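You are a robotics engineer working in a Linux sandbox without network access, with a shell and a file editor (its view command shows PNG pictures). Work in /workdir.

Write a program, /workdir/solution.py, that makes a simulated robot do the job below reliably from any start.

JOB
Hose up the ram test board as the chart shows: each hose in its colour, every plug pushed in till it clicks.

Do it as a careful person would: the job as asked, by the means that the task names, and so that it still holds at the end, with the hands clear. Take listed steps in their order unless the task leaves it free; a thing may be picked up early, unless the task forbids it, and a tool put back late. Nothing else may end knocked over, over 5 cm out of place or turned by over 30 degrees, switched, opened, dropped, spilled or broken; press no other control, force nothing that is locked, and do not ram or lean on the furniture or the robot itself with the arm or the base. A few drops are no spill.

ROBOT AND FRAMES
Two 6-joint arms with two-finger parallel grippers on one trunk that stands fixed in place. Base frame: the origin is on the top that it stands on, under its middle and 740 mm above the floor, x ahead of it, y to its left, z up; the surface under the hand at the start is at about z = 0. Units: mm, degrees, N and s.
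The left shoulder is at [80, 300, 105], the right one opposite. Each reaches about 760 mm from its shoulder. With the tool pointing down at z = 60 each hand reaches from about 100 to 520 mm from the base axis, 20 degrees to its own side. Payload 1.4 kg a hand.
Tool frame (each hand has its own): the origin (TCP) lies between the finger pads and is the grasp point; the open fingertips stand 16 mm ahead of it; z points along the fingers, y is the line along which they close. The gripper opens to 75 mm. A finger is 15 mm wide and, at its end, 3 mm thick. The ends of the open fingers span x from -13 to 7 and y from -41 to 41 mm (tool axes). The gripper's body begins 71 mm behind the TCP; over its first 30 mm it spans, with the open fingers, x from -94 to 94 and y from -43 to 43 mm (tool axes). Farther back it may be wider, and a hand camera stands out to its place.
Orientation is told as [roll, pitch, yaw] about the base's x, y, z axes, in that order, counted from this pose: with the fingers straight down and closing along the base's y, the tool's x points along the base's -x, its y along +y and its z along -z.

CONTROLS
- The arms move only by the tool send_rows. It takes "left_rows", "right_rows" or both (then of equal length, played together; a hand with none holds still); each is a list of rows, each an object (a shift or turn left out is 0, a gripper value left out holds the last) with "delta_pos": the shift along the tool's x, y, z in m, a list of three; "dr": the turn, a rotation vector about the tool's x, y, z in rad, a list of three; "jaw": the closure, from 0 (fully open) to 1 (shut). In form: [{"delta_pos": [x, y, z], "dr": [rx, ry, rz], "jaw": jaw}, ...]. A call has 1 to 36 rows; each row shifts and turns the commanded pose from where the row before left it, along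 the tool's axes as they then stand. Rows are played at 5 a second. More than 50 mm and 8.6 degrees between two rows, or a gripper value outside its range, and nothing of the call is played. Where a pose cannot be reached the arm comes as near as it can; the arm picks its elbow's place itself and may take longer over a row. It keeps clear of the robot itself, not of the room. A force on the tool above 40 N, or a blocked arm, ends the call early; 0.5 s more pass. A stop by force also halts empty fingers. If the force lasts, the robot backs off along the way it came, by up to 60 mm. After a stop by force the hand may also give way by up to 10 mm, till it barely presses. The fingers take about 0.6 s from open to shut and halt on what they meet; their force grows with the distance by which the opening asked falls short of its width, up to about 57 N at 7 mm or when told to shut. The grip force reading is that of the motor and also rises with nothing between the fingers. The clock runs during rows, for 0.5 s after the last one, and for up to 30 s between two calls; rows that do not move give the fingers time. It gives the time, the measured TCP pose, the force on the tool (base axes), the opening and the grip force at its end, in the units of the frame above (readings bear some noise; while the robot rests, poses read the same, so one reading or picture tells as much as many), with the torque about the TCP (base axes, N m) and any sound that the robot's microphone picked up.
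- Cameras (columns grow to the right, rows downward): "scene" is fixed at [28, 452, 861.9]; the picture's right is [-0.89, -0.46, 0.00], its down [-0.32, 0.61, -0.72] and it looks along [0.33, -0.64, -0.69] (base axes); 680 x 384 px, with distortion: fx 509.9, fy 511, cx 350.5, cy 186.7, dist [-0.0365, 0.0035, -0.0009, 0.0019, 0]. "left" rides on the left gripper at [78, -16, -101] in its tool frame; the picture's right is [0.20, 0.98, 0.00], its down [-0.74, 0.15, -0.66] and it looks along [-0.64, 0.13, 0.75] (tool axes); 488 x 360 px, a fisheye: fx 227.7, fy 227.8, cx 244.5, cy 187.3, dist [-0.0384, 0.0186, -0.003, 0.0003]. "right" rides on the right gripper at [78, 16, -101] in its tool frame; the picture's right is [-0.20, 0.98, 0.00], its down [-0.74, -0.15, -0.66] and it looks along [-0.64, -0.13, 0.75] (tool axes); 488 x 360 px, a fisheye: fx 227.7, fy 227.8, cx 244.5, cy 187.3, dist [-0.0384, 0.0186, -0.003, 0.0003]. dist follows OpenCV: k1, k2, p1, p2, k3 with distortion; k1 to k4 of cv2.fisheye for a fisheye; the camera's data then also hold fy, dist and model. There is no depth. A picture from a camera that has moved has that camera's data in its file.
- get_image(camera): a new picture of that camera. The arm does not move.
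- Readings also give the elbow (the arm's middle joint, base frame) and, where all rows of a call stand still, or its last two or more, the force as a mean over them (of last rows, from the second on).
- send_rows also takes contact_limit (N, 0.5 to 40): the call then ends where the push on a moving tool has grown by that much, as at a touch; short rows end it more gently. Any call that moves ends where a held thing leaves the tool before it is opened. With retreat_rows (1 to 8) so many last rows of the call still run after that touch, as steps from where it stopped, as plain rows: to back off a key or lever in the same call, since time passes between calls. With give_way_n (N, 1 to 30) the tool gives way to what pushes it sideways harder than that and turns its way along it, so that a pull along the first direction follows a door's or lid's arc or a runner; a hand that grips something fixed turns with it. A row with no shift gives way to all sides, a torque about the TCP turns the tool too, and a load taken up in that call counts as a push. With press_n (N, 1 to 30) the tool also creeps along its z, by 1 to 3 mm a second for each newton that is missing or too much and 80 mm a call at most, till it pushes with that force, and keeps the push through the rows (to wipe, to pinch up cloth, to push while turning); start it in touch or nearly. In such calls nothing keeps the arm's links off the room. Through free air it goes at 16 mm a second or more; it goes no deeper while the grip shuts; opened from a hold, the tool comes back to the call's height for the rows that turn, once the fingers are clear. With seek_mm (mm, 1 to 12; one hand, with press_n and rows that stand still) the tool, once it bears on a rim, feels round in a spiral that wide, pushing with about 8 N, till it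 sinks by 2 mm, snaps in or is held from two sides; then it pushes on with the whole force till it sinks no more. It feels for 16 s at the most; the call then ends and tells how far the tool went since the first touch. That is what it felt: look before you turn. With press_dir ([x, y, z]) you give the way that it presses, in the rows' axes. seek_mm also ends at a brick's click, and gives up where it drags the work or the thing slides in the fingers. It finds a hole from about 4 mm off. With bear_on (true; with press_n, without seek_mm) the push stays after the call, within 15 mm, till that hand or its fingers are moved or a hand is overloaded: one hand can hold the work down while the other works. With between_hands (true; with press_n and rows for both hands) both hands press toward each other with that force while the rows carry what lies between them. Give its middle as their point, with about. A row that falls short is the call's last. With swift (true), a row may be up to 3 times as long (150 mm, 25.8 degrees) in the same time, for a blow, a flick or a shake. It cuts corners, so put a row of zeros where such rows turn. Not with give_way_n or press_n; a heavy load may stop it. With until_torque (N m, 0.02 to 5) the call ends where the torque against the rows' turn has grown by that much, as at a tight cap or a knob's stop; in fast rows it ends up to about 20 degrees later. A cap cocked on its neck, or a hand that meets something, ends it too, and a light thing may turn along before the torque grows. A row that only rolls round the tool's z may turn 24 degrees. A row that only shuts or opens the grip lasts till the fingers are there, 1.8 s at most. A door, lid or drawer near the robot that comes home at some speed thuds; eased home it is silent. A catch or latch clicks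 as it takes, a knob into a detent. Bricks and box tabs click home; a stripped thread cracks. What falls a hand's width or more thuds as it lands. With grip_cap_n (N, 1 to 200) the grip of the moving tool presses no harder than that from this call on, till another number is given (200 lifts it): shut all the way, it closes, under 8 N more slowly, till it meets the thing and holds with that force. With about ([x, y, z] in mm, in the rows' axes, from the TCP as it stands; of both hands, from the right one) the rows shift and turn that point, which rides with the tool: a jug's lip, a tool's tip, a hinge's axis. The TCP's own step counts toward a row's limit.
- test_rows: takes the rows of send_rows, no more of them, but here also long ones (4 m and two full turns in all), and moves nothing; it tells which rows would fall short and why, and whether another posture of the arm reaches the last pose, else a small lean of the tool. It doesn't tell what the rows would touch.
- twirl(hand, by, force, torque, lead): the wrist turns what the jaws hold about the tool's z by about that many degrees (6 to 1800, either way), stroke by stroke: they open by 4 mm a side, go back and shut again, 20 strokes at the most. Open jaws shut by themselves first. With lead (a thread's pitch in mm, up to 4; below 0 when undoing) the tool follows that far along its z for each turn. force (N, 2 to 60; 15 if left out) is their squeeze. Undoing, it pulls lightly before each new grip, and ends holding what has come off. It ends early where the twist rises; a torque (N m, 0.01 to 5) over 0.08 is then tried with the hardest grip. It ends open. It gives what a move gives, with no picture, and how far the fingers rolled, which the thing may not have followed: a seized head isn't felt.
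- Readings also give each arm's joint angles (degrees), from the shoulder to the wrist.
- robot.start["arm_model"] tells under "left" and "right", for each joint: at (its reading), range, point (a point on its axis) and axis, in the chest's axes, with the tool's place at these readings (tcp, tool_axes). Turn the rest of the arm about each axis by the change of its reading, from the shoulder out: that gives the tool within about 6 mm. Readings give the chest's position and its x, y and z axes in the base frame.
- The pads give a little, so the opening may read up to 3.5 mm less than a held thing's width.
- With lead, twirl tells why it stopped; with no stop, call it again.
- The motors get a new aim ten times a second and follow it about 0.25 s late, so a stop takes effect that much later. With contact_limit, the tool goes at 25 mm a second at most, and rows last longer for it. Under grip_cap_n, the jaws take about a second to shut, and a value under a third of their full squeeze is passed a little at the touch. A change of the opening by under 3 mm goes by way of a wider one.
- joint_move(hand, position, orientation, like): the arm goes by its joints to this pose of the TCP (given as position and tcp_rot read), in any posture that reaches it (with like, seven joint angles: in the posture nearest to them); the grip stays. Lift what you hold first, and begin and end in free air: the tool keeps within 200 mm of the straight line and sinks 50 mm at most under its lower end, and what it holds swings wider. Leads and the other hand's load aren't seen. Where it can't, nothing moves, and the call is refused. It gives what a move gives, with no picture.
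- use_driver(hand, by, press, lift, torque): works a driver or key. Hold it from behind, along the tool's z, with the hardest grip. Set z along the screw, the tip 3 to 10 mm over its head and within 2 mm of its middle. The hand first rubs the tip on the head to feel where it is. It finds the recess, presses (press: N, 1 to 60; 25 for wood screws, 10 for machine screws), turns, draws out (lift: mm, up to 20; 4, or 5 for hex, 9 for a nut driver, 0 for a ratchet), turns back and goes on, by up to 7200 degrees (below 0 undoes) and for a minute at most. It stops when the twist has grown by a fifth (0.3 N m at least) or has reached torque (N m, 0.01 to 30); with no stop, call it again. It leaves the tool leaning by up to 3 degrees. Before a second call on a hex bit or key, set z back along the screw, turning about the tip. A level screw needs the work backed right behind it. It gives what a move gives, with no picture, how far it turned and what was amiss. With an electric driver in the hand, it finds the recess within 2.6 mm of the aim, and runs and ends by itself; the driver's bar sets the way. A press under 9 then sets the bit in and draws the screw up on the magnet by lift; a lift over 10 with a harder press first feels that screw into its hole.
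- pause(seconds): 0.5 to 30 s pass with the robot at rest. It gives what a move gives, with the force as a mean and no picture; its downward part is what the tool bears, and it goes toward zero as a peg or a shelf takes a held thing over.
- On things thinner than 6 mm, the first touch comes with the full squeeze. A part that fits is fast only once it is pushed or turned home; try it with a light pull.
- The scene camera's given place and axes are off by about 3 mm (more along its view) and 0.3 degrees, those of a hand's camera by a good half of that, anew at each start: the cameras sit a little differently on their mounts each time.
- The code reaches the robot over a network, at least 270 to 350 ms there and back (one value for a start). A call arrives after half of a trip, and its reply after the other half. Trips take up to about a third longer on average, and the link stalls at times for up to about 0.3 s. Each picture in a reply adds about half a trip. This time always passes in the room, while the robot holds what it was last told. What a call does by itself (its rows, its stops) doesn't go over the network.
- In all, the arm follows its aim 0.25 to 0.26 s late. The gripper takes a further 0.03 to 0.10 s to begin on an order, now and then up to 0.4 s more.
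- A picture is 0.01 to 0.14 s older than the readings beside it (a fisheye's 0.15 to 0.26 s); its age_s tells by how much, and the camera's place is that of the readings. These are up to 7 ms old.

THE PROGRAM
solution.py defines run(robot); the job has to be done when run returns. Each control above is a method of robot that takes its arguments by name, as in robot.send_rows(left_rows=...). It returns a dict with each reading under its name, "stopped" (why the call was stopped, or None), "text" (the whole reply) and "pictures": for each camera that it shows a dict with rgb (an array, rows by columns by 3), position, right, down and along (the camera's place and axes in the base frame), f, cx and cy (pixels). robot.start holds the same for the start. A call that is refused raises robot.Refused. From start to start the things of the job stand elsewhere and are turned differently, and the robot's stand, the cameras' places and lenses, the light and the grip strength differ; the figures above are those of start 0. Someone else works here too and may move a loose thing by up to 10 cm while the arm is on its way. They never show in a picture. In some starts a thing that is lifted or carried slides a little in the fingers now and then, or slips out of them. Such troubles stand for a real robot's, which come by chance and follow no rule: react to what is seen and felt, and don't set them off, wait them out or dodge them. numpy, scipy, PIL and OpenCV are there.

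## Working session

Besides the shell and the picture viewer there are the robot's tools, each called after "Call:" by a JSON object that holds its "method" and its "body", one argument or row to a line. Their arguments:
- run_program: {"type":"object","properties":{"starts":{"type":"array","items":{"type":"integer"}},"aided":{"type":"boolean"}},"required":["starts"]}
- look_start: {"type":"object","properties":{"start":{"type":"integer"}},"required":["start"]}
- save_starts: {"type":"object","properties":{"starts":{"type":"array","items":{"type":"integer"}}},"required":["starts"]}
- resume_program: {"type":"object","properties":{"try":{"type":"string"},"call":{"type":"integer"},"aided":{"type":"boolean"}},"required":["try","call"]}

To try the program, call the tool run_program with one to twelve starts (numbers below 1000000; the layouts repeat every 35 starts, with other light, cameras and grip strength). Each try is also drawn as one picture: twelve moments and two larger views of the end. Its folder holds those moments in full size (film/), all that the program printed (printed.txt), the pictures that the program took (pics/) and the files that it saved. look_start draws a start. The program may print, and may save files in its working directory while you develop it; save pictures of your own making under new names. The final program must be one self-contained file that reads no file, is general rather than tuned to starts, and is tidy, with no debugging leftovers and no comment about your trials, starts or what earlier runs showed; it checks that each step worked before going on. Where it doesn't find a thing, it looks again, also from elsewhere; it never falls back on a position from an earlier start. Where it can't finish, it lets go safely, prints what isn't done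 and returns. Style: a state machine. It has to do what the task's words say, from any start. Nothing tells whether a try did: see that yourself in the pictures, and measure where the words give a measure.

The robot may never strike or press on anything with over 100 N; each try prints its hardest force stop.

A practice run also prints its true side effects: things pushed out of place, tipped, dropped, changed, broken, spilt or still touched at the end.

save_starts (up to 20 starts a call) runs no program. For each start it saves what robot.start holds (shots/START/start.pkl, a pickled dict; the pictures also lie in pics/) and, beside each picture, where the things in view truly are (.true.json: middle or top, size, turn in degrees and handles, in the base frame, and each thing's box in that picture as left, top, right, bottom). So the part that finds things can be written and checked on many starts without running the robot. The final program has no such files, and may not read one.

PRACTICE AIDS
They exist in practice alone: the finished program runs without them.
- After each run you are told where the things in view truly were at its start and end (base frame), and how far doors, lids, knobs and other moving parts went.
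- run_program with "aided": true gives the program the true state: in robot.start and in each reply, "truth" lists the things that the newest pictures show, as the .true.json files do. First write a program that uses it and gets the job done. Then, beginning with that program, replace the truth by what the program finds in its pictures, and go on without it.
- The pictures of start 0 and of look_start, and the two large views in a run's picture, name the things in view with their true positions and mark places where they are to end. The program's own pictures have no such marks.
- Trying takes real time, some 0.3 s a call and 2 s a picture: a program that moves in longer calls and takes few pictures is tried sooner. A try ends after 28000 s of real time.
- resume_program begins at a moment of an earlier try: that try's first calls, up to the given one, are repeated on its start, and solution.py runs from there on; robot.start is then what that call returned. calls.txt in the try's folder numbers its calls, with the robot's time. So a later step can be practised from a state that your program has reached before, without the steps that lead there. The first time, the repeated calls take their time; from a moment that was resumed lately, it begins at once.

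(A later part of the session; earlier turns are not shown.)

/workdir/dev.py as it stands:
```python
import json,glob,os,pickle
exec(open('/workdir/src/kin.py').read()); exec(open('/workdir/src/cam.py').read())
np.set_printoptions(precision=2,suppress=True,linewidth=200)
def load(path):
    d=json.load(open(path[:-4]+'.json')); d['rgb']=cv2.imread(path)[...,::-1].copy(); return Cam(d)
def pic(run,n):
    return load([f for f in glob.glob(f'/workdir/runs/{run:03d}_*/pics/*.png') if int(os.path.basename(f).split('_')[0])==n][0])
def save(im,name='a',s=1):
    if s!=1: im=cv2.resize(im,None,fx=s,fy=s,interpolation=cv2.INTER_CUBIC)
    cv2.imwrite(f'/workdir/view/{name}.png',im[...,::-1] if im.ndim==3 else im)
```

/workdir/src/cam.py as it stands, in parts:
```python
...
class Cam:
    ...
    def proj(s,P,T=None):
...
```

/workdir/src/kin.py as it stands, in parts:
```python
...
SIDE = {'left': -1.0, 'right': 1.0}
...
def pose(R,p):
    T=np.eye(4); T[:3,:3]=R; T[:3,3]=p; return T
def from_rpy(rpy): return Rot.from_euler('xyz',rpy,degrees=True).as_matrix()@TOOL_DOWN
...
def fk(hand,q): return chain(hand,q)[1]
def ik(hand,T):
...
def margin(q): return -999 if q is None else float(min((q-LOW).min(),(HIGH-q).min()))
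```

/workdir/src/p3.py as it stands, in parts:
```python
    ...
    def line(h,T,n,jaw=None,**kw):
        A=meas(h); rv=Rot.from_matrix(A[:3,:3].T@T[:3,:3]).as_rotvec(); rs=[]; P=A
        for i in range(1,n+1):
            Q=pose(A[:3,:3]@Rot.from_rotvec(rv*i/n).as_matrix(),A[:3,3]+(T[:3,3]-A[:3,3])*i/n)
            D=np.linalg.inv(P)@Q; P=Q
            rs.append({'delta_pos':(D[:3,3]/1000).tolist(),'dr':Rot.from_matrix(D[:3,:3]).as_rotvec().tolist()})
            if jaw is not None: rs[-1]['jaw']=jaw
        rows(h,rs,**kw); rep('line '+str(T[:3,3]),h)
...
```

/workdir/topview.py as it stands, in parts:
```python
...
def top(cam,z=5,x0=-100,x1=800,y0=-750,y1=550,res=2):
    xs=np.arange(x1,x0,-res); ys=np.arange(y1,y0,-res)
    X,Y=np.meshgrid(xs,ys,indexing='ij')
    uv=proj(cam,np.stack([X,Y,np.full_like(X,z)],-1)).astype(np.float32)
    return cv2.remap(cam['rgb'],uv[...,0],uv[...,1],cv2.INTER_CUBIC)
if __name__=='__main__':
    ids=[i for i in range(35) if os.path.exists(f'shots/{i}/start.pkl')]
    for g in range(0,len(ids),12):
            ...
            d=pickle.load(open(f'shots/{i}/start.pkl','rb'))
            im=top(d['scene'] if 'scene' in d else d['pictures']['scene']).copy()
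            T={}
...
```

Call:
{"method": "run_program", "body": {
  "starts": [3,13,14,11],
  "aided": true
}}

```text
start 3: the program ran to its end; ended at 35 s after 34 calls; force stops 0; side effects: hose black a is still touched; picture: runs/005_start3/film.png
truly, at the start (base frame, mm): black air hose middle [456.0, 281.0, 5.0]; black hose plug middle [292.0, 260.0, 7.0], turned -84.0 degrees; black hose plug middle [621.0, 296.0, 7.0], turned -84.0 degrees; blue air hose middle [310.0, 309.0, 5.0]; blue hose plug middle [158.0, 244.0, 8.0], turned -67.0 degrees; blue hose plug middle [463.0, 373.0, 8.0], turned -67.0 degrees; orange air hose middle [374.0, -207.0, 6.0]; orange hose plug middle [209.0, -192.0, 7.0], turned -95.0 degrees; orange hose plug middle [537.0, -234.0, 8.0], turned -103.0 degrees; blue air hose middle [250.0, -229.0, 4.0]; blue hose plug middle [94.0, -173.0, 8.0], turned -111.0 degrees; blue hose plug middle [409.0, -276.0, 8.0], turned -103.0 degrees; orange air hose middle [489.0, -218.0, 5.0]; orange hose plug middle [324.0, -235.0, 8.0], turned 95.0 degrees; orange hose plug middle [654.0, -201.0, 8.0], turned 97.0 degrees; hose chart middle [629.0, 35.0, 133.0], turned -90.0 degrees
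truly, at the end (base frame, mm): black air hose middle [453.0, 277.0, 320.0]; black hose plug middle [380.0, 263.0, 346.0], turned -56.0 degrees; black hose plug middle [488.0, 282.0, 170.0], turned -106.0 degrees; blue air hose middle [310.0, 309.0, 5.0]; blue hose plug middle [158.0, 244.0, 8.0], turned -67.0 degrees; blue hose plug middle [463.0, 373.0, 8.0], turned -67.0 degrees; orange air hose middle [374.0, -207.0, 6.0]; orange hose plug middle [209.0, -192.0, 7.0], turned -95.0 degrees; orange hose plug middle [537.0, -234.0, 8.0], turned -103.0 degrees; blue air hose middle [250.0, -229.0, 4.0]; blue hose plug middle [94.0, -173.0, 8.0], turned -111.0 degrees; blue hose plug middle [409.0, -276.0, 8.0], turned -103.0 degrees; orange air hose middle [489.0, -218.0, 5.0]; orange hose plug middle [654.0, -201.0, 8.0], turned 97.0 degrees; hose chart middle [629.0, 35.0, 133.0], turned -90.0 degrees
-1.1, -0.4] o 74.9 0.0 None []
10.3 9.6 step left [315.1, 265.8, 51.2] [0.2, 27.4, 6.2] F [0.6, 0.0, 0.5] o 74.9 0.1 None []
11.3 10.6 step left [315.1, 265.9, 51.1] [0.2, 27.4, 6.2] F [-1.5, 0.2, -0.2] o 74.9 0.0 None []
12.3 11.6 step left [315.1, 265.4, 51.2] [0.2, 27.4, 6.1] F [0.8, 1.0, -0.6] o 74.9 0.0 None []
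14.0 12.6 step left [314.9, 265.0, 51.0] [0.2, 27.5, 6.1] F [-1.5, -0.3, 0.2] o 74.9 0.0 None []
14.9 13.7 step left [314.7, 264.6, 51.3] [0.2, 27.5, 6.0] F [-1.2, 0.4, -0.4] o 74.9 0.1 None []
16.0 14.7 step left [314.7, 264.6, 51.3] [0.2, 27.5, 6.0] F [-0.7, 0.1, -1.0] o 74.9 0.1 None []
[([292.0, 260.0, 7.0], -84.0, 92), ([621.0, 296.0, 7.0], -84.0, 90)]
20.4 17.1 line [295. 260.  16.] left [294.5, 260.8, 17.7] [0.1, 28.3, 5.9] F [5.0, 0.2, 2.1] o 38.0 0.2 None []
[([292.0, 260.0, 7.0], -84.0, 92), ([621.0, 296.0, 7.0], -84.0, 90)]
27.5 19.4 close left [294.2, 259.8, 17.4] [0.1, 28.4, 5.7] F [-0.7, 1.0, 0.6] o 14.9 56.5 None []
[([291.0, 263.0, 7.0], -86.0, 92), ([621.0, 296.0, 7.0], -84.0, 90)]
33.0 21.6 line [295. 260.  66.] left [293.9, 258.8, 59.4] [0.0, 28.2, 6.1] F [0.3, -0.1, -1.5] o 14.9 55.6 None []
[([291.0, 261.0, 49.0], -85.0, 92), ([617.0, 296.0, 7.0], -83.0, 91)]
42.5 25.4 line [322. 260. 157.] left [321.9, 258.6, 161.6] [-0.4, -8.8, 6.3] F [3.4, 0.7, 2.5] o 14.9 55.8 None []
[([324.0, 262.0, 149.0], -66.0, 55), ([585.0, 292.0, 16.0], -106.0, 42)]
52.8 29.3 line [372. 260. 157.] left [370.5, 259.5, 156.2] [-0.4, -60.2, 6.5] F [0.7, 0.1, -0.1] o 14.9 55.7 None []
[([381.0, 264.0, 145.0], -55.0, 4), ([555.0, 288.0, 20.0], -109.0, 18)]
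64.8 33.4 line [372. 260. 357.] left [370.5, 261.2, 355.7] [0.2, -60.7, 5.9] F [-1.4, 0.1, -3.8] o 14.9 56.6 None []
[([380.0, 263.0, 346.0], -56.0, 4), ([514.0, 286.0, 180.0], -106.0, 7)]
t: 33.4
left_position: [370.5, 261.2, 355.7]
left_tcp_rot: [0.2, -60.7, 5.9]
left_force: [-1.4, 0.1, -3.8]
left_moment: [-0.05, -0.07, 0.04]
left_opening: 14.9
left_gripper_force: 56.6
left_joint angles: [15.5, -18.7, 0.0, 83.5, 56.4, 108.6, 10.8]
left_elbow: [-2.7, 317.4, 354.5]
right_position: [331.0, -19.4, 169.1]
right_tcp_rot: [0.1, -50.0, 74.7]
right_force: [0.6, 0.8, 0.1]
right_moment: [0.01, -0.02, 0.04]
right_opening: 75.2
right_gripper_force: 0.0
right_joint angles: [37.0, -3.4, 0.0, 108.3, 31.8, 61.9, -26.5]
right_elbow: [62.8, -293.9, 367.6]
left joints allow a turn about the tool's z of: [130.0, -110.0]
chest position: [0.0, -0.1, 105.0]
chest axes: [[1.0, 0.0, 0.0], [0.0, 1.0, 0.0], [0.0, 0.0, 1.0]]

start 13: the program ran to its end; ended at 38 s after 34 calls; force stops 0; side effects: hose black a is still touched; picture: runs/005_start13/film.png
truly, at the start (base frame, mm): black air hose middle [436.0, 289.0, 5.0]; black hose plug middle [270.0, 282.0, 7.0], turned -89.0 degrees; black hose plug middle [601.0, 291.0, 7.0], turned -89.0 degrees; blue air hose middle [306.0, 342.0, 5.0]; blue hose plug middle [142.0, 325.0, 8.0], turned -84.0 degrees; blue hose plug middle [471.0, 360.0, 8.0], turned -84.0 degrees; orange air hose middle [315.0, -237.0, 6.0]; orange hose plug middle [156.0, -285.0, 7.0], turned -76.0 degrees; orange hose plug middle [467.0, -172.0, 7.0], turned -64.0 degrees; blue air hose middle [295.0, -223.0, 4.0]; blue hose plug middle [138.0, -170.0, 8.0], turned -106.0 degrees; blue hose plug middle [447.0, -288.0, 8.0], turned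 -115.0 degrees; orange air hose middle [351.0, -368.0, 5.0]; orange hose plug middle [188.0, -397.0, 8.0], turned -80.0 degrees; orange hose plug middle [514.0, -339.0, 8.0], turned -80.0 degrees; hose chart middle [629.0, 35.0, 133.0], turned -90.0 degrees
truly, at the end (base frame, mm): black air hose middle [434.0, 277.0, 319.0]; black hose plug middle [359.0, 283.0, 343.0], turned -60.0 degrees; black hose plug middle [476.0, 274.0, 170.0], turned -130.0 degrees; blue air hose middle [306.0, 342.0, 5.0]; blue hose plug middle [142.0, 325.0, 8.0], turned -84.0 degrees; blue hose plug middle [471.0, 360.0, 8.0], turned -84.0 degrees; orange hose plug middle [156.0, -285.0, 7.0], turned -76.0 degrees; orange hose plug middle [467.0, -172.0, 7.0], turned -64.0 degrees; blue air hose middle [295.0, -223.0, 4.0]; blue hose plug middle [138.0, -170.0, 8.0], turned -106.0 degrees; blue hose plug middle [447.0, -288.0, 8.0], turned -115.0 degrees; orange air hose middle [351.0, -368.0, 5.0]; orange hose plug middle [514.0, -339.0, 8.0], turned -80.0 degrees; hose chart middle [629.0, 35.0, 133.0], turned -90.0 degrees
0.2, 0.4] o 74.8 0.1 None []
11.2 10.3 step left [293.2, 286.1, 51.7] [0.4, 27.6, 1.3] F [0.1, -0.3, 0.7] o 74.8 0.1 None []
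12.2 11.4 step left [293.1, 285.9, 51.6] [0.4, 27.6, 1.3] F [0.6, -0.1, 0.2] o 74.8 0.0 None []
13.9 12.5 step left [293.1, 285.1, 51.7] [0.3, 27.6, 1.2] F [0.0, 0.5, 0.8] o 74.8 0.1 None []
14.9 13.6 step left [293.1, 285.1, 51.7] [0.3, 27.6, 1.2] F [-0.4, 0.2, -0.4] o 74.8 0.1 None []
15.9 14.6 step left [293.1, 284.7, 51.7] [0.3, 27.6, 1.1] F [-1.4, 0.1, -0.1] o 74.8 0.1 None []
16.9 15.7 step left [293.0, 284.5, 51.5] [0.3, 27.6, 1.0] F [-0.8, 0.6, 0.8] o 74.8 0.1 None []
[([270.0, 282.0, 7.0], -89.0, 92), ([601.0, 291.0, 7.0], -89.0, 90)]
21.0 18.1 line [273. 282.  16.] left [269.9, 282.2, 15.2] [0.1, 28.8, 1.0] F [1.1, 1.0, 0.4] o 37.6 0.1 None []
[([270.0, 282.0, 7.0], -89.0, 92), ([601.0, 291.0, 7.0], -89.0, 90)]
27.7 20.7 close left [269.8, 282.0, 15.2] [0.0, 28.9, 1.0] F [0.2, -0.1, -0.7] o 15.2 54.1 None []
[([270.0, 284.0, 7.0], -91.0, 91), ([602.0, 291.0, 7.0], -89.0, 90)]
33.3 23.2 line [273. 282.  66.] left [272.5, 281.4, 63.8] [-0.1, 28.0, 0.9] F [-1.9, 1.3, -1.0] o 15.2 54.3 None []
[([273.0, 283.0, 55.0], -91.0, 90), ([599.0, 291.0, 7.0], -87.0, 91)]
43.6 27.2 line [300. 282. 157.] left [299.3, 280.9, 158.9] [-0.5, -9.7, 1.2] F [0.6, 0.6, -1.1] o 15.2 53.9 None []
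[([302.0, 283.0, 147.0], -71.0, 53), ([563.0, 284.0, 16.0], -114.0, 41)]
54.8 31.4 line [350. 282. 157.] left [350.2, 281.9, 156.1] [0.3, -59.6, 0.6] F [2.0, 1.7, 1.7] o 15.2 54.1 None []
[([362.0, 285.0, 143.0], -59.0, 5), ([536.0, 282.0, 20.0], -124.0, 17)]
67.7 36.0 line [350. 282. 357.] left [347.9, 280.6, 354.5] [0.6, -60.5, 0.4] F [-1.1, 0.4, -4.4] o 15.2 54.1 None []
[([359.0, 283.0, 343.0], -60.0, 4), ([475.0, 273.0, 171.0], -130.0, 2)]
t: 36.0
left_position: [347.9, 280.6, 354.5]
left_tcp_rot: [0.6, -60.5, 0.4]
left_force: [-1.1, 0.4, -4.4]
left_moment: [-0.02, -0.02, 0.01]
left_opening: 15.2
left_gripper_force: 54.1
left_joint angles: [7.5, -24.2, 0.0, 86.9, 57.1, 97.5, 3.9]
left_elbow: [-25.9, 311.0, 346.0]
right_position: [331.5, -19.5, 169.6]
right_tcp_rot: [-0.2, -49.9, 74.9]
right_force: [0.1, -0.3, 0.4]
right_moment: [-0.02, 0.03, -0.02]
right_opening: 74.7
right_gripper_force: 0.0
right_joint angles: [37.0, -3.4, 0.0, 108.2, 31.9, 62.2, -26.5]
right_elbow: [62.3, -301.3, 370.1]
left joints allow a turn about the tool's z of: [130.0, -120.0]
chest position: [-0.1, -0.1, 104.8]
chest axes: [[1.0, 0.0, 0.0], [0.0, 1.0, 0.0], [0.0, 0.0, 1.0]]

start 14: the program ran to its end; ended at 36 s after 34 calls; force stops 0; side effects: hose black a is still touched; picture: runs/005_start14/film.png
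truly, at the start (base frame, mm): black air hose middle [465.0, 283.0, 5.0]; black hose plug middle [302.0, 257.0, 7.0], turned -82.0 degrees; black hose plug middle [630.0, 304.0, 7.0], turned -82.0 degrees; blue air hose middle [379.0, 349.0, 5.0]; blue hose plug middle [214.0, 345.0, 8.0], turned -89.0 degrees; blue hose plug middle [545.0, 353.0, 8.0], turned -89.0 degrees; orange air hose middle [275.0, -160.0, 5.0]; orange hose plug middle [110.0, -141.0, 8.0], turned -97.0 degrees; orange hose plug middle [439.0, -180.0, 8.0], turned -97.0 degrees; blue air hose middle [444.0, -235.0, 5.0]; blue hose plug middle [279.0, -245.0, 8.0], turned -87.0 degrees; blue hose plug middle [610.0, -225.0, 8.0], turned -87.0 degrees; orange air hose middle [415.0, -339.0, 5.0]; orange hose plug middle [249.0, -349.0, 8.0], turned -87.0 degrees; orange hose plug middle [580.0, -330.0, 8.0], turned -87.0 degrees; hose chart middle [629.0, 35.0, 133.0], turned -90.0 degrees
truly, at the end (base frame, mm): black air hose middle [466.0, 272.0, 325.0]; black hose plug middle [389.0, 258.0, 348.0], turned -51.0 degrees; black hose plug middle [512.0, 279.0, 178.0], turned -110.0 degrees; blue air hose middle [379.0, 349.0, 5.0]; blue hose plug middle [214.0, 345.0, 8.0], turned -89.0 degrees; blue hose plug middle [545.0, 353.0, 8.0], turned -89.0 degrees; orange air hose middle [275.0, -160.0, 5.0]; orange hose plug middle [110.0, -141.0, 8.0], turned -97.0 degrees; orange hose plug middle [439.0, -180.0, 8.0], turned -97.0 degrees; blue air hose middle [444.0, -235.0, 5.0]; blue hose plug middle [279.0, -245.0, 8.0], turned -87.0 degrees; blue hose plug middle [610.0, -225.0, 8.0], turned -87.0 degrees; orange air hose middle [415.0, -339.0, 5.0]; orange hose plug middle [249.0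, -349.0, 8.0], turned -87.0 degrees; orange hose plug middle [580.0, -330.0, 8.0], turned -87.0 degrees; hose chart middle [629.0, 35.0, 133.0], turned -90.0 degrees
-0.5, 0.0] o 74.9 0.1 None []
10.3 9.8 step left [324.9, 263.5, 51.2] [0.0, 27.5, 8.3] F [0.9, -0.9, -0.2] o 74.9 0.1 None []
11.3 10.8 step left [324.8, 263.2, 51.2] [0.0, 27.5, 8.2] F [-0.3, -0.4, -0.4] o 74.9 0.1 None []
13.0 11.9 step left [324.7, 262.6, 51.1] [0.1, 27.5, 8.1] F [-1.3, 0.3, 0.4] o 74.9 0.0 None []
14.0 13.0 step left [324.6, 262.4, 51.2] [0.1, 27.6, 8.1] F [-1.9, -0.2, 0.3] o 74.9 0.0 None []
15.1 14.1 step left [324.3, 261.9, 51.3] [0.1, 27.6, 8.1] F [-0.3, 1.2, -0.2] o 74.9 0.1 None []
16.0 15.1 step left [324.3, 261.6, 51.3] [0.1, 27.6, 8.1] F [-0.3, 0.3, 0.1] o 74.9 0.0 None []
[([302.0, 257.0, 7.0], -82.0, 92), ([630.0, 304.0, 7.0], -82.0, 90)]
19.6 17.5 line [305. 257.  16.] left [304.9, 257.6, 18.3] [0.3, 28.7, 7.9] F [2.3, 1.2, 2.2] o 38.0 0.1 None []
[([302.0, 257.0, 7.0], -82.0, 92), ([630.0, 304.0, 7.0], -82.0, 90)]
26.7 20.2 close left [305.1, 257.6, 18.2] [0.3, 28.6, 7.9] F [2.1, 1.0, 1.2] o 15.1 58.2 None []
[([302.0, 257.0, 7.0], -83.0, 91), ([630.0, 304.0, 7.0], -82.0, 90)]
32.2 22.6 line [305. 257.  66.] left [303.6, 255.9, 58.9] [0.0, 28.2, 7.8] F [-2.1, 0.1, -1.4] o 15.1 58.1 None []
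[([300.0, 255.0, 48.0], -82.0, 91), ([624.0, 304.0, 7.0], -81.0, 91)]
41.8 26.5 line [332. 257. 157.] left [331.3, 256.4, 160.9] [-0.4, -9.5, 8.5] F [3.5, -0.7, 1.3] o 15.1 57.9 None []
[([332.0, 257.0, 148.0], -62.0, 54), ([588.0, 294.0, 16.0], -107.0, 41)]
53.0 30.3 line [382. 257. 157.] left [380.4, 256.5, 156.0] [0.3, -59.8, 7.7] F [1.2, -0.3, 0.2] o 15.1 58.3 None []
[([390.0, 259.0, 146.0], -51.0, 4), ([558.0, 290.0, 20.0], -110.0, 16)]
65.2 34.8 line [382. 257. 357.] left [379.4, 256.9, 356.6] [0.3, -60.3, 7.6] F [-1.0, 2.0, -4.8] o 15.1 58.2 None []
[([389.0, 258.0, 348.0], -51.0, 4), ([508.0, 278.0, 177.0], -111.0, 3)]
t: 34.8
left_position: [379.4, 256.9, 356.6]
left_tcp_rot: [0.3, -60.3, 7.6]
left_force: [-1.0, 2.0, -4.8]
left_moment: [-0.03, 0.01, -0.04]
left_opening: 15.1
left_gripper_force: 58.2
left_joint angles: [16.9, -16.0, 0.0, 81.0, 57.1, 111.4, 12.7]
left_elbow: [11.4, 315.5, 357.3]
right_position: [331.9, -19.5, 170.1]
right_tcp_rot: [0.2, -50.0, 74.6]
right_force: [-0.2, 0.4, 0.3]
right_moment: [0.01, 0.01, -0.03]
right_opening: 75.1
right_gripper_force: 0.1
right_joint angles: [36.9, -3.3, 0.0, 107.9, 32.1, 61.9, -26.4]
right_elbow: [66.9, -300.5, 367.2]
left joints allow a turn about the tool's z of: [130.0, -110.0]
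chest position: [0.1, 0.2, 105.1]
chest axes: [[1.0, 0.0, 0.0], [0.0, 1.0, 0.0], [0.0, 0.0, 1.0]]

start 11: the program ran to its end; ended at 36 s after 34 calls; force stops 0; side effects: hose black a is still touched; picture: runs/005_start11/film.png
truly, at the start (base frame, mm): black air hose middle [316.0, 224.0, 5.0]; black hose plug middle [158.0, 175.0, 7.0], turned -74.0 degrees; black hose plug middle [476.0, 268.0, 7.0], turned -74.0 degrees; blue air hose middle [450.0, 301.0, 5.0]; blue hose plug middle [285.0, 299.0, 8.0], turned -89.0 degrees; blue hose plug middle [616.0, 303.0, 8.0], turned -89.0 degrees; orange air hose middle [498.0, -216.0, 5.0]; orange hose plug middle [333.0, -223.0, 8.0], turned -88.0 degrees; orange hose plug middle [664.0, -210.0, 8.0], turned -88.0 degrees; blue air hose middle [335.0, -238.0, 5.0]; blue hose plug middle [169.0, -235.0, 8.0], turned -91.0 degrees; blue hose plug middle [500.0, -241.0, 8.0], turned -91.0 degrees; orange air hose middle [522.0, -305.0, 5.0]; orange hose plug middle [356.0, -310.0, 8.0], turned -88.0 degrees; orange hose plug middle [688.0, -301.0, 8.0], turned -89.0 degrees; hose chart middle [629.0, 35.0, 133.0], turned -90.0 degrees
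truly, at the end (base frame, mm): black air hose middle [308.0, 232.0, 211.0]; black hose plug middle [245.0, 173.0, 233.0], turned -44.0 degrees; black hose plug middle [352.0, 270.0, 66.0], turned -55.0 degrees; blue air hose middle [450.0, 301.0, 5.0]; blue hose plug middle [285.0, 299.0, 8.0], turned -89.0 degrees; blue hose plug middle [616.0, 303.0, 8.0], turned -89.0 degrees; orange air hose middle [498.0, -216.0, 5.0]; orange hose plug middle [664.0, -210.0, 8.0], turned -88.0 degrees; blue air hose middle [335.0, -238.0, 5.0]; blue hose plug middle [169.0, -235.0, 8.0], turned -91.0 degrees; blue hose plug middle [500.0, -241.0, 8.0], turned -91.0 degrees; orange air hose middle [522.0, -305.0, 5.0]; orange hose plug middle [688.0, -301.0, 8.0], turned -89.0 degrees; hose chart middle [629.0, 35.0, 133.0], turned -90.0 degrees
, 184.1, 50.9] [0.0, 27.9, 15.9] F [0.3, -0.2, 1.0] o 74.9 0.0 None []
13.6 12.6 step left [178.0, 183.7, 51.0] [0.0, 27.9, 15.8] F [0.3, 0.0, 1.4] o 74.9 0.0 None []
14.6 13.6 step left [178.1, 183.5, 51.0] [0.0, 27.9, 15.8] F [0.0, 1.1, 0.4] o 74.9 0.0 None []
15.5 14.7 step left [178.0, 183.2, 51.0] [0.1, 27.9, 15.9] F [-0.7, 1.0, -0.2] o 74.9 0.0 None []
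16.6 15.8 step left [177.8, 182.3, 51.0] [0.1, 27.9, 15.8] F [-1.6, 1.5, -1.0] o 74.9 0.0 None []
[([158.0, 175.0, 7.0], -74.0, 92), ([476.0, 268.0, 7.0], -74.0, 90)]
21.3 18.2 line [161. 175.  16.] left [166.6, 174.7, 22.8] [-0.4, 27.5, 15.8] F [5.1, 3.4, 7.7] o 37.6 0.0 None []
[([158.0, 175.0, 7.0], -74.0, 92), ([476.0, 268.0, 7.0], -74.0, 90)]
27.5 20.7 close left [166.8, 171.5, 22.7] [-0.9, 27.7, 16.4] F [3.4, 1.1, 5.6] o 14.8 50.8 None []
[([159.0, 171.0, 7.0], -70.0, 91), ([476.0, 268.0, 7.0], -74.0, 91)]
33.0 23.2 line [161. 175.  66.] left [155.9, 176.3, 57.5] [0.9, 28.8, 16.3] F [0.5, 0.4, -1.7] o 14.8 50.3 None []
[([148.0, 175.0, 42.0], -72.0, 92), ([464.0, 264.0, 7.0], -76.0, 91)]
43.4 27.1 line [188. 175. 157.] left [187.1, 173.3, 155.7] [0.0, -9.3, 15.3] F [1.6, 0.1, -1.3] o 14.8 50.9 None []
[([187.0, 172.0, 141.0], -53.0, 55), ([441.0, 251.0, 16.0], -94.0, 42)]
54.4 31.0 line [238. 175. 157.] left [238.3, 174.6, 161.3] [-1.1, -60.1, 17.1] F [1.2, 0.2, 0.8] o 14.8 51.6 None []
[([246.0, 174.0, 154.0], -44.0, 7), ([381.0, 265.0, 20.0], -65.0, 11)]
64.8 34.5 line [238. 175. 357.] left [237.8, 175.2, 239.6] [-0.1, -60.0, 16.3] F [0.1, 1.4, -2.0] o 14.8 51.2 None []
[([245.0, 173.0, 233.0], -44.0, 7), ([339.0, 255.0, 58.0], -55.0, 4)]
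t: 34.5
left_position: [237.8, 175.2, 239.6]
left_tcp_rot: [-0.1, -60.0, 16.3]
left_force: [0.1, 1.4, -2.0]
left_moment: [-0.07, 0.06, 0.01]
left_opening: 14.8
left_gripper_force: 51.2
left_joint angles: [69.1, -21.9, 0.0, 106.2, 87.5, 149.6, 80.6]
left_elbow: [31.9, 373.2, 348.3]
left hand out of reach, approached as far as the arm can: row 5 (row 5: joint 4 at its end (1 is at the shoulder); short by 15.0 mm and 0.0 degrees)
right_position: [330.3, -20.0, 167.8]
right_tcp_rot: [0.6, -49.9, 74.6]
right_force: [0.9, -0.1, 1.6]
right_moment: [0.01, -0.01, 0.03]
right_opening: 75.0
right_gripper_force: 0.0
right_joint angles: [36.9, -3.3, 0.0, 108.5, 32.0, 61.5, -26.7]
right_elbow: [65.0, -298.7, 368.7]
left joints allow a turn about the tool's z of: [120.0, -20.0]
chest position: [0.1, 0.1, 105.0]
chest axes: [[1.0, 0.0, 0.0], [0.0, 1.0, 0.0], [0.0, 0.0, 1.0]]
```

```bash
cd /workdir; ls -l --time-style=full-iso runs/*/printed.txt runs/*/solution.py | awk '{print $7,$9}'
```

```text
15:26:39.361354869 runs/003_start3/printed.txt
15:26:35.551035502 runs/003_start3/solution.py
15:28:44.237359173 runs/004_start3/printed.txt
15:28:08.837587301 runs/004_start3/solution.py
15:32:34.965367125 runs/005_start11/printed.txt
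15:31:19.843860361 runs/005_start11/solution.py
15:32:37.565367214 runs/005_start13/printed.txt
15:31:19.998820567 runs/005_start13/solution.py
15:32:32.725367048 runs/005_start14/printed.txt
15:31:18.427619270 runs/005_start14/solution.py
15:32:33.625367079 runs/005_start3/printed.txt
15:31:19.459625015 runs/005_start3/solution.py
```

```bash
cd /workdir; head -16 runs/005_start3/printed.txt; python3 - <<'E'
from mont import *
fs=sorted(glob.glob('runs/005_start3/pics/*.png'))
print([f.split('/')[-1] for f in fs])
mont([f for f in fs if 'scene' not in f][5:],'view/a.png',3,1.25)
E
```

```text
1.4 1.3 jm [330, -20, 170] right [332.9, -19.2, 170.9] [-0.2, -50.3, 74.8] F [1.6, 0.5, -0.6] o 75.2 0.1 None []
2.5 2.5 jm [313.67598993773316, 261.9629256402349, 51.31790371435707] left [317.7, 263.9, 51.5] [0.1, 26.7, 5.9] F [2.2, 0.2, -0.1] o 74.9 0.1 None []
3.4 3.5 step left [317.2, 263.6, 51.6] [0.1, 26.9, 5.8] F [0.9, -1.2, -0.1] o 74.9 0.1 None []
4.4 4.5 step left [316.4, 264.4, 51.4] [0.2, 27.1, 6.0] F [-0.3, 0.0, 0.1] o 74.9 0.1 None []
5.4 5.5 step left [316.3, 264.6, 51.4] [0.2, 27.1, 6.0] F [0.7, -0.1, -0.3] o 74.9 0.0 None []
7.1 6.5 step left [316.2, 265.2, 51.2] [0.2, 27.2, 6.1] F [0.1, -0.1, 0.9] o 74.9 0.0 None []
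8.2 7.5 step left [316.1, 265.5, 51.4] [0.2, 27.2, 6.2] F [1.3, -0.8, -0.3] o 74.9 0.0 None []
9.2 8.5 step left [315.4, 266.7, 51.2] [0.2, 27.4, 6.3] F [0.2, -1.1, -0.4] o 74.9 0.0 None []
10.3 9.6 step left [315.1, 265.8, 51.2] [0.2, 27.4, 6.2] F [0.6, 0.0, 0.5] o 74.9 0.1 None []
11.3 10.6 step left [315.1, 265.9, 51.1] [0.2, 27.4, 6.2] F [-1.5, 0.2, -0.2] o 74.9 0.0 None []
12.3 11.6 step left [315.1, 265.4, 51.2] [0.2, 27.4, 6.1] F [0.8, 1.0, -0.6] o 74.9 0.0 None []
14.0 12.6 step left [314.9, 265.0, 51.0] [0.2, 27.5, 6.1] F [-1.5, -0.3, 0.2] o 74.9 0.0 None []
14.9 13.7 step left [314.7, 264.6, 51.3] [0.2, 27.5, 6.0] F [-1.2, 0.4, -0.4] o 74.9 0.1 None []
16.0 14.7 step left [314.7, 264.6, 51.3] [0.2, 27.5, 6.0] F [-0.7, 0.1, -1.0] o 74.9 0.1 None []
[([292.0, 260.0, 7.0], -84.0, 92), ([621.0, 296.0, 7.0], -84.0, 90)]
20.4 17.1 line [295. 260.  16.] left [294.5, 260.8, 17.7] [0.1, 28.3, 5.9] F [5.0, 0.2, 2.1] o 38.0 0.2 None []
['000_left.png', '000_right.png', '000_scene.png', '017_left.png', '020_left.png', '021_right.png', '023_left.png', '025_left.png', '026_right.png', '029_left.png', '030_right.png', '033_left.png', '034_right.png', '035_scene.png', '037_left.png', '038_right.png', '039_scene.png']
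```

View /workdir/view/a.png

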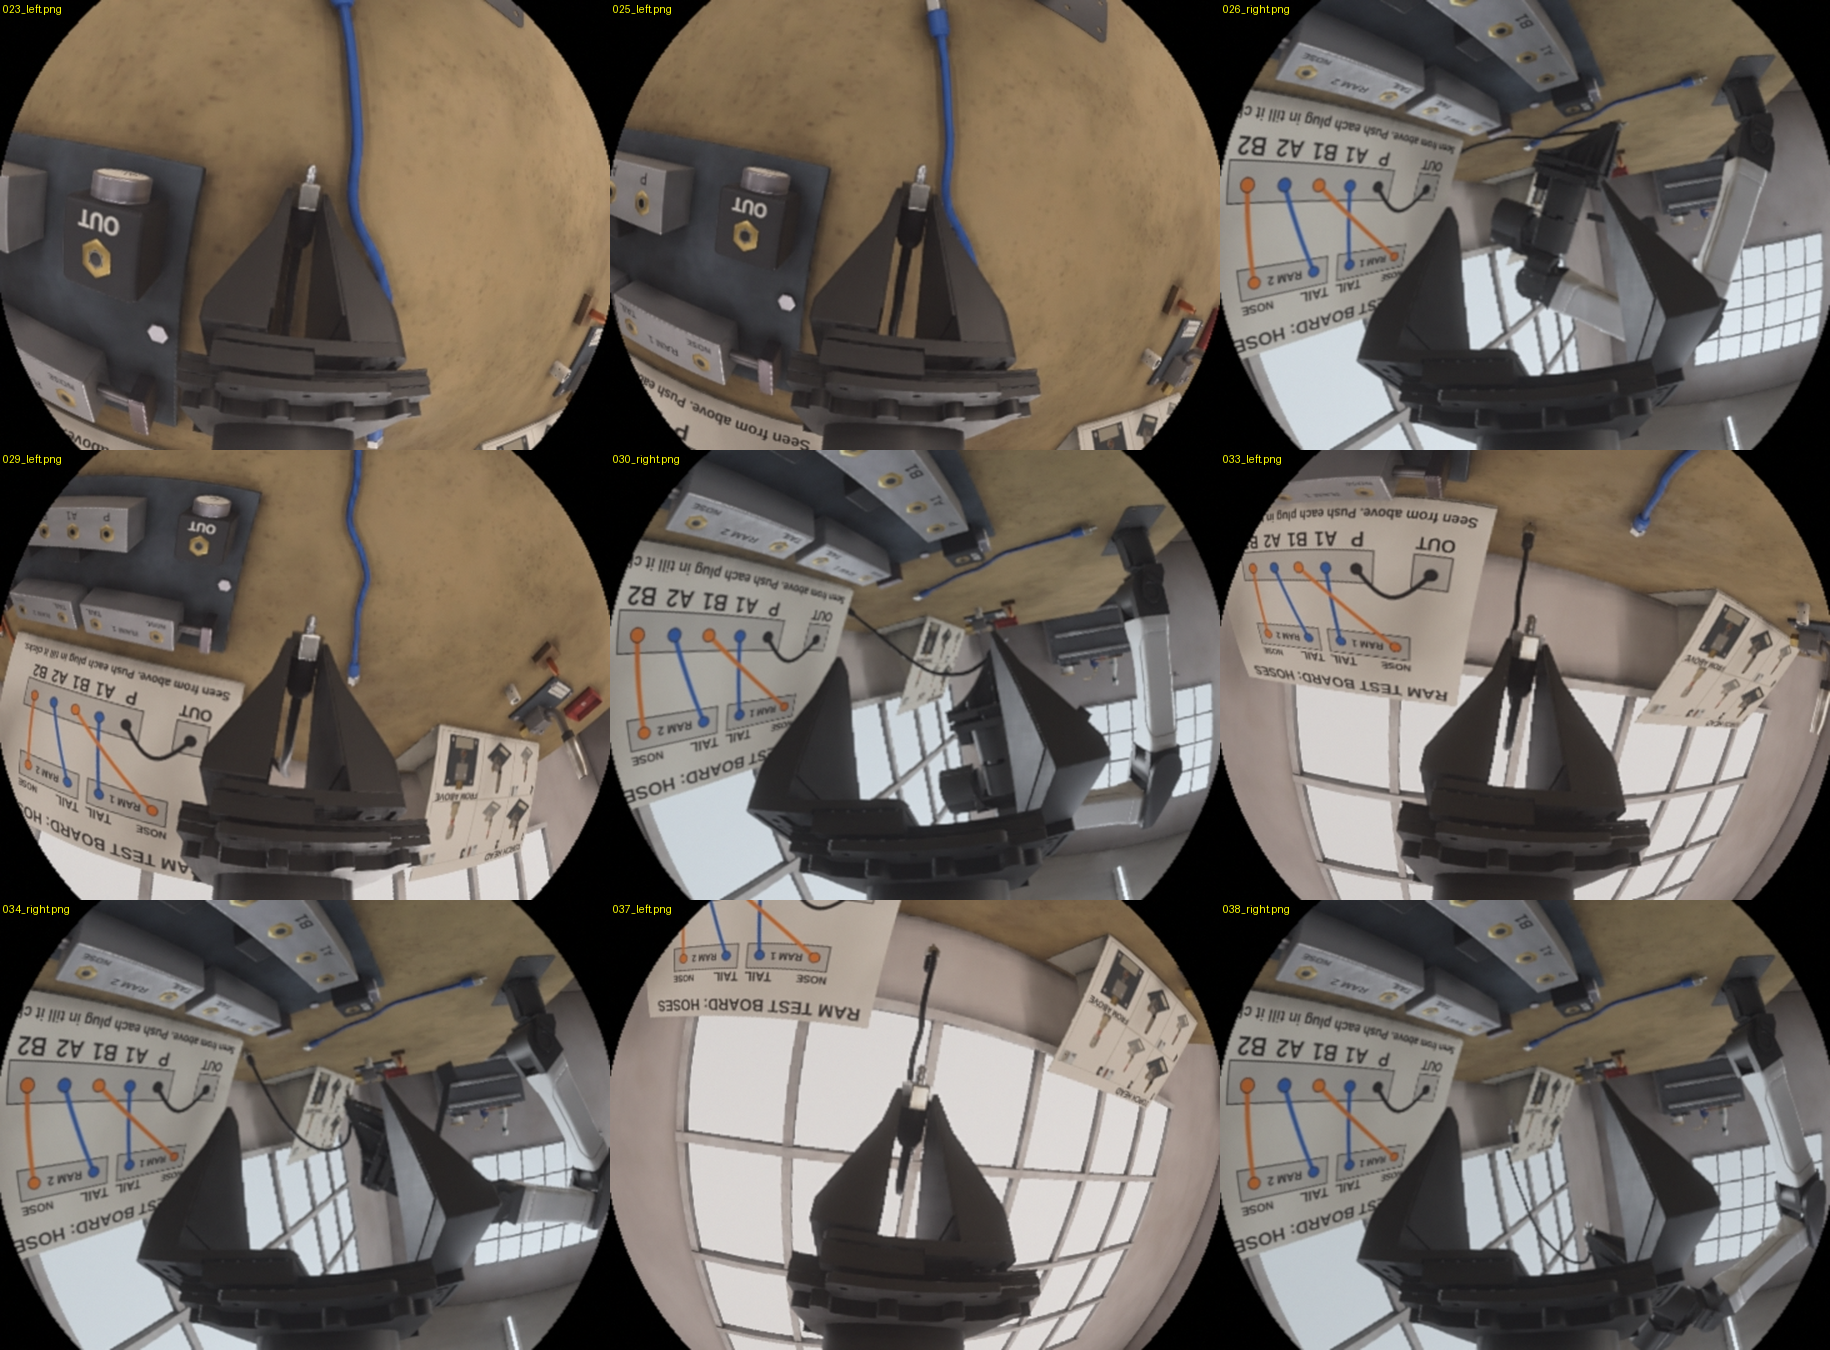

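```bash
cd /workdir; cat > t2.py <<'E'
from dev import *
from topview import top
out=[]
for i,(xb,yb) in ((3,(380,20)),(13,(380,25)),(11,(380,25)),(34,(235,-120))):
    d=pickle.load(open(f'shots/{i}/start.pkl','rb'))['pictures']['scene']
    im=top(d,z=45,x0=xb-120,x1=xb+120,y0=yb-210,y1=yb+210,res=0.5).copy()
    for k in range(0,421,50): cv2.putText(im,str(yb+210-k),(k*2,12),0,.4,(255,0,0),1); cv2.line(im,(k*2,0),(k*2,20),(255,0,0))
    for k in range(0,241,40): cv2.putText(im,str(xb+120-k),(0,k*2),0,.4,(255,0,0),1); cv2.line(im,(0,k*2),(20,k*2),(255,0,0))
    out.append(im)
save(np.vstack([np.hstack(out[:2]),np.hstack(out[2:])]))
E
python3 t2.py
```

```text
(no output)
```

View /workdir/view/a.png

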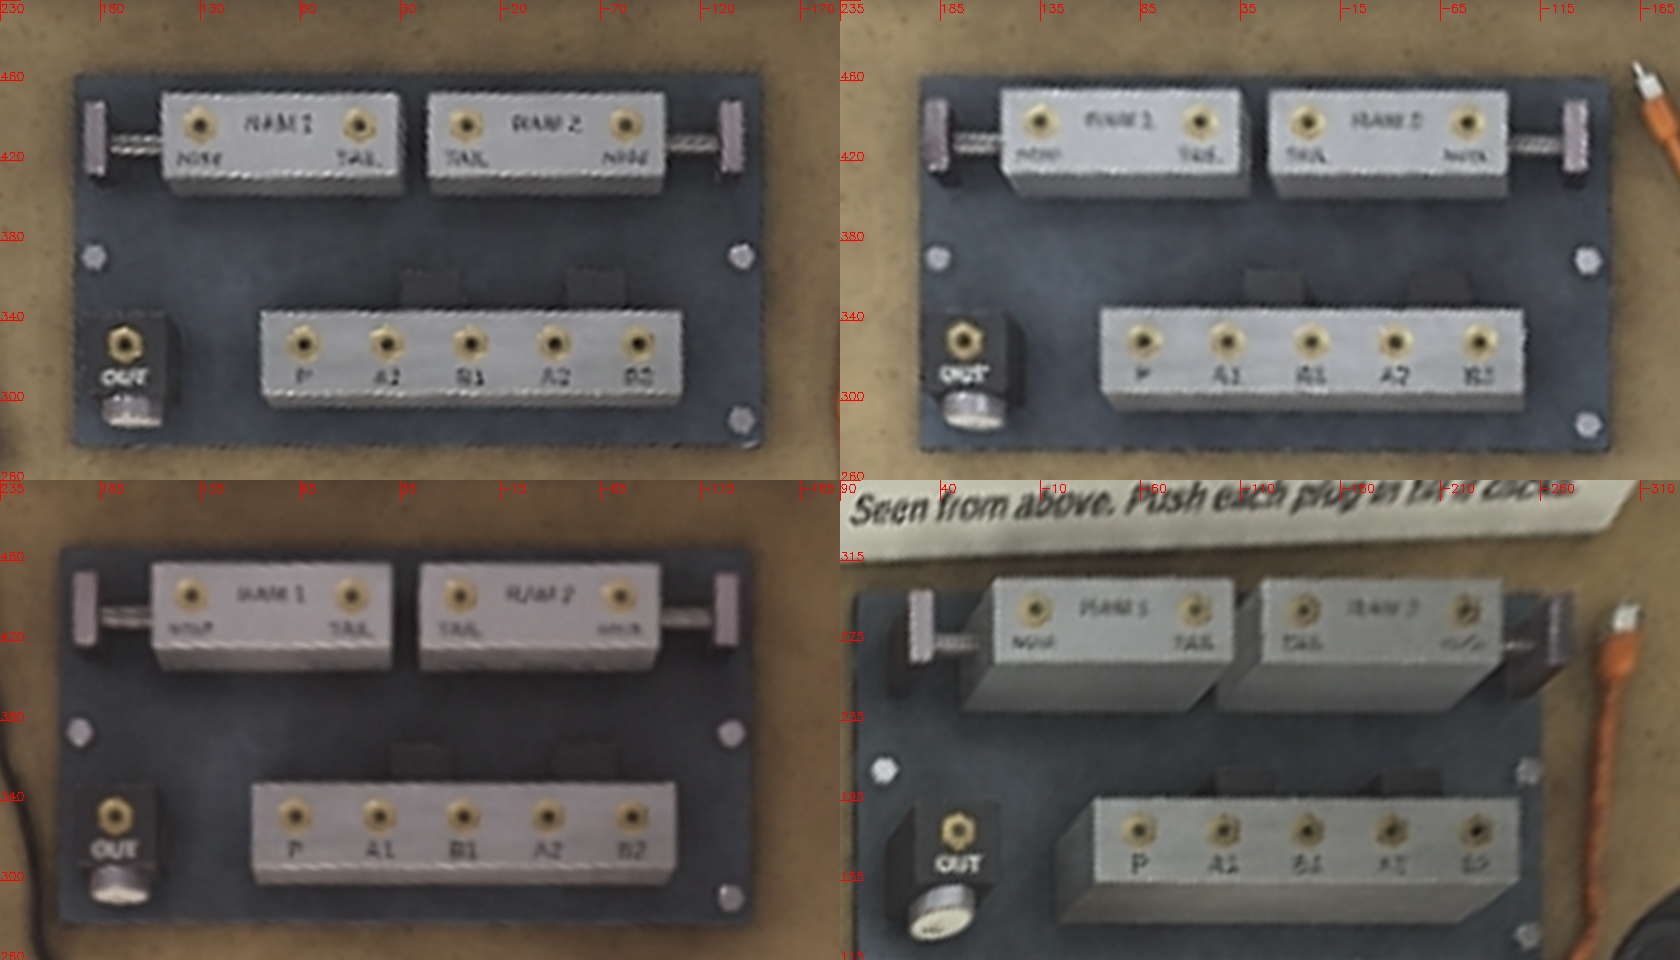

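```bash
cd /workdir; cat > t3.py <<'E'
from dev import *
from topview import top
res=2
tm=np.zeros((80,150),np.float32)  # x 80..-80, y 150..-150
def rect(x0,x1,y0,y1,v): tm[int((80-x1)/res):int((80-x0)/res),int((150-y1)/res):int((150-y0)/res)]=v
rect(29,71,7,126,1);rect(29,71,-126,-7,1);rect(-81,-39,-134,76,1)
B={}
for i in range(35):
    if i==22: continue
    d=pickle.load(open(f'shots/{i}/start.pkl','rb'))['pictures']['scene']
    im=top(d,z=43,x0=50,x1=560,y0=-500,y1=300,res=res).astype(np.float32)
    g=np.clip(im[...,2]-1.0*np.abs(im[...,0]-im[...,2]),0,150)
    s=cv2.matchTemplate(g,tm,cv2.TM_CCOEFF_NORMED); r,c=np.unravel_index(s.argmax(),s.shape)
    B[i]=(560-r*res-80,300-c*res-150)
    print(i,B[i],round(float(s.max()),2),end=' | ')
E
python3 t3.py
```

```text
0 (np.int64(386), np.int64(-274)) 0.75 | 1 (np.int64(336), np.int64(-166)) 0.77 | 2 (np.int64(400), np.int64(32)) 0.63 | 3 (np.int64(382), np.int64(22)) 0.87 | 4 (np.int64(384), np.int64(-68)) 0.85 | 5 (np.int64(386), np.int64(34)) 0.69 | 6 (np.int64(382), np.int64(-208)) 0.77 | 7 (np.int64(230), np.int64(-122)) 0.56 | 8 (np.int64(282), np.int64(-170)) 0.81 | 9 (np.int64(402), np.int64(0)) 0.62 | 10 (np.int64(380), np.int64(36)) 0.77 | 11 (np.int64(386), np.int64(32)) 0.83 | 12 (np.int64(394), np.int64(38)) 0.63 | 13 (np.int64(384), np.int64(26)) 0.87 | 14 (np.int64(376), np.int64(26)) 0.69 | 15 (np.int64(370), np.int64(86)) 0.44 | 16 (np.int64(342), np.int64(-124)) 0.79 | 17 (np.int64(334), np.int64(-120)) 0.81 | 18 (np.int64(340), np.int64(-226)) 0.84 | 19 (np.int64(394), np.int64(44)) 0.66 | 20 (np.int64(380), np.int64(38)) 0.71 | 21 (np.int64(388), np.int64(-66)) 0.79 | 23 (np.int64(386), np.int64(28)) 0.7 | 24 (np.int64(380), np.int64(-72)) 0.8 | 25 (np.int64(340), np.int64(-124)) 0.85 | 26 (np.int64(286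), np.int64(-168)) 0.86 | 27 (np.int64(480), np.int64(112)) 0.56 | 28 (np.int64(228), np.int64(-166)) 0.67 | 29 (np.int64(242), np.int64(-22)) 0.64 | 30 (np.int64(384), np.int64(-266)) 0.77 | 31 (np.int64(378), np.int64(-122)) 0.88 | 32 (np.int64(376), np.int64(-80)) 0.8 | 33 (np.int64(386), np.int64(-224)) 0.82 | 34 (np.int64(234), np.int64(-116)) 0.77 | 
```

```bash
cd /workdir; cat > src/p4.py <<'E'
import time,pickle
def rows_between(poses):
    out=[]
    for P,Q in zip(poses,poses[1:]):
        D=np.linalg.inv(P)@Q
        out.append({'delta_pos':(D[:3,3]/1000).tolist(),'dr':Rot.from_matrix(D[:3,:3]).as_rotvec().tolist()})
    return out
def run(robot):
    S={'r':robot.start}; LOG=[]
    def meas(h): return pose(from_rpy(S['r'][h+'_tcp_rot']),S['r'][h+'_position'])
    def log(tag,h,T,r):
        LOG.append(dict(tag=tag,h=h,cmd=T,r={k:v for k,v in r.items() if k not in('text','truth')}))
    rng=np.random.default_rng(1)
    ch=[t for t in robot.start['truth'] if t['name']=='hose chart']
    cam=Cam(robot.start['pictures']['scene'])
    res=2; xs=np.arange(560,50,-res); ys=np.arange(300,-500,-res); X,Y=np.meshgrid(xs,ys,indexing='ij')
    uv=cam.proj(np.stack([X,Y,np.full_like(X,43)],-1)).astype(np.float32); im=cv2.remap(cam.rgb,uv[...,0],uv[...,1],cv2.INTER_CUBIC).astype(np.float32)
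    tm=np.zeros((80,150),np.float32)
    def rect(x0,x1,y0,y1,v): tm[int((80-x1)/res):int((80-x0)/res),int((150-y1)/res):int((150-y0)/res)]=v
    rect(29,71,7,126,1);rect(29,71,-126,-7,1);rect(-81,-39,-134,76,1)
    s=cv2.matchTemplate(np.clip(im[...,2]-np.abs(im[...,0]-im[...,2]),0,150),tm,cv2.TM_CCOEFF_NORMED); r,c=np.unravel_index(s.argmax(),s.shape)
    B=np.array([560-r*res-80,300-c*res-150,43.]); LOG.append(B)
    park={'left':([300,330,150],[0,-30,0]),'right':([300,-380,150],[0,-30,0])}
    for h in park: robot.joint_move(hand=h,position=park[h][0],orientation=park[h][1])
    for h,n in (('right',22),('left',14)):
        k=0
        while k<n:
            az=np.degrees(np.arctan2(B[1]+300*SIDE[h],B[0]-60))
            o=[rng.uniform(-20,20),rng.uniform(-50,15),az+rng.uniform(-70,70)]
            R=from_rpy(o); look=R@[-0.35,0,0.93]; aim=B+[rng.uniform(-50,30),rng.uniform(-70,70),0]
            C=aim-look*rng.uniform(150,260); p=C-R@[78,0,-101]; T=pose(R,p)
            if p[2]<90 or C[2]<110 or p[0]>B[0]+80 or margin(ik(h,T))<6: continue
            try: S['r']=robot.joint_move(hand=h,position=p.tolist(),orientation=o)
            except robot.Refused as e: continue
            k+=1; log('jm',h,T,S['r'])
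            if k%2==0:
                q=ik(h,T); amp=np.array([1,1,1,1.5,1.5,2.])*(1 if k%4==0 else .6)
                seq=[1,1,-.8,-.8,.6,.6,-.45,-.45,.3,.3,-.15,-.15,0] if k%3 else [1,-1,.7,-.7,.45,-.45,.2,0]
                S['r']=robot.send_rows(**{h+'_rows':rows_between([T]+[fk(h,q+amp*a) for a in seq])}); log(f'dither{len(seq)}_{amp[0]}',h,T,S['r'])
            log('img',h,T,robot.get_image(camera=h))
        robot.joint_move(hand=h,position=park[h][0],orientation=park[h][1])
    pickle.dump(LOG,open('log.pkl','wb'))
E
cat src/kin.py src/cam.py src/p4.py > solution.py
```

```text
(no output)
```

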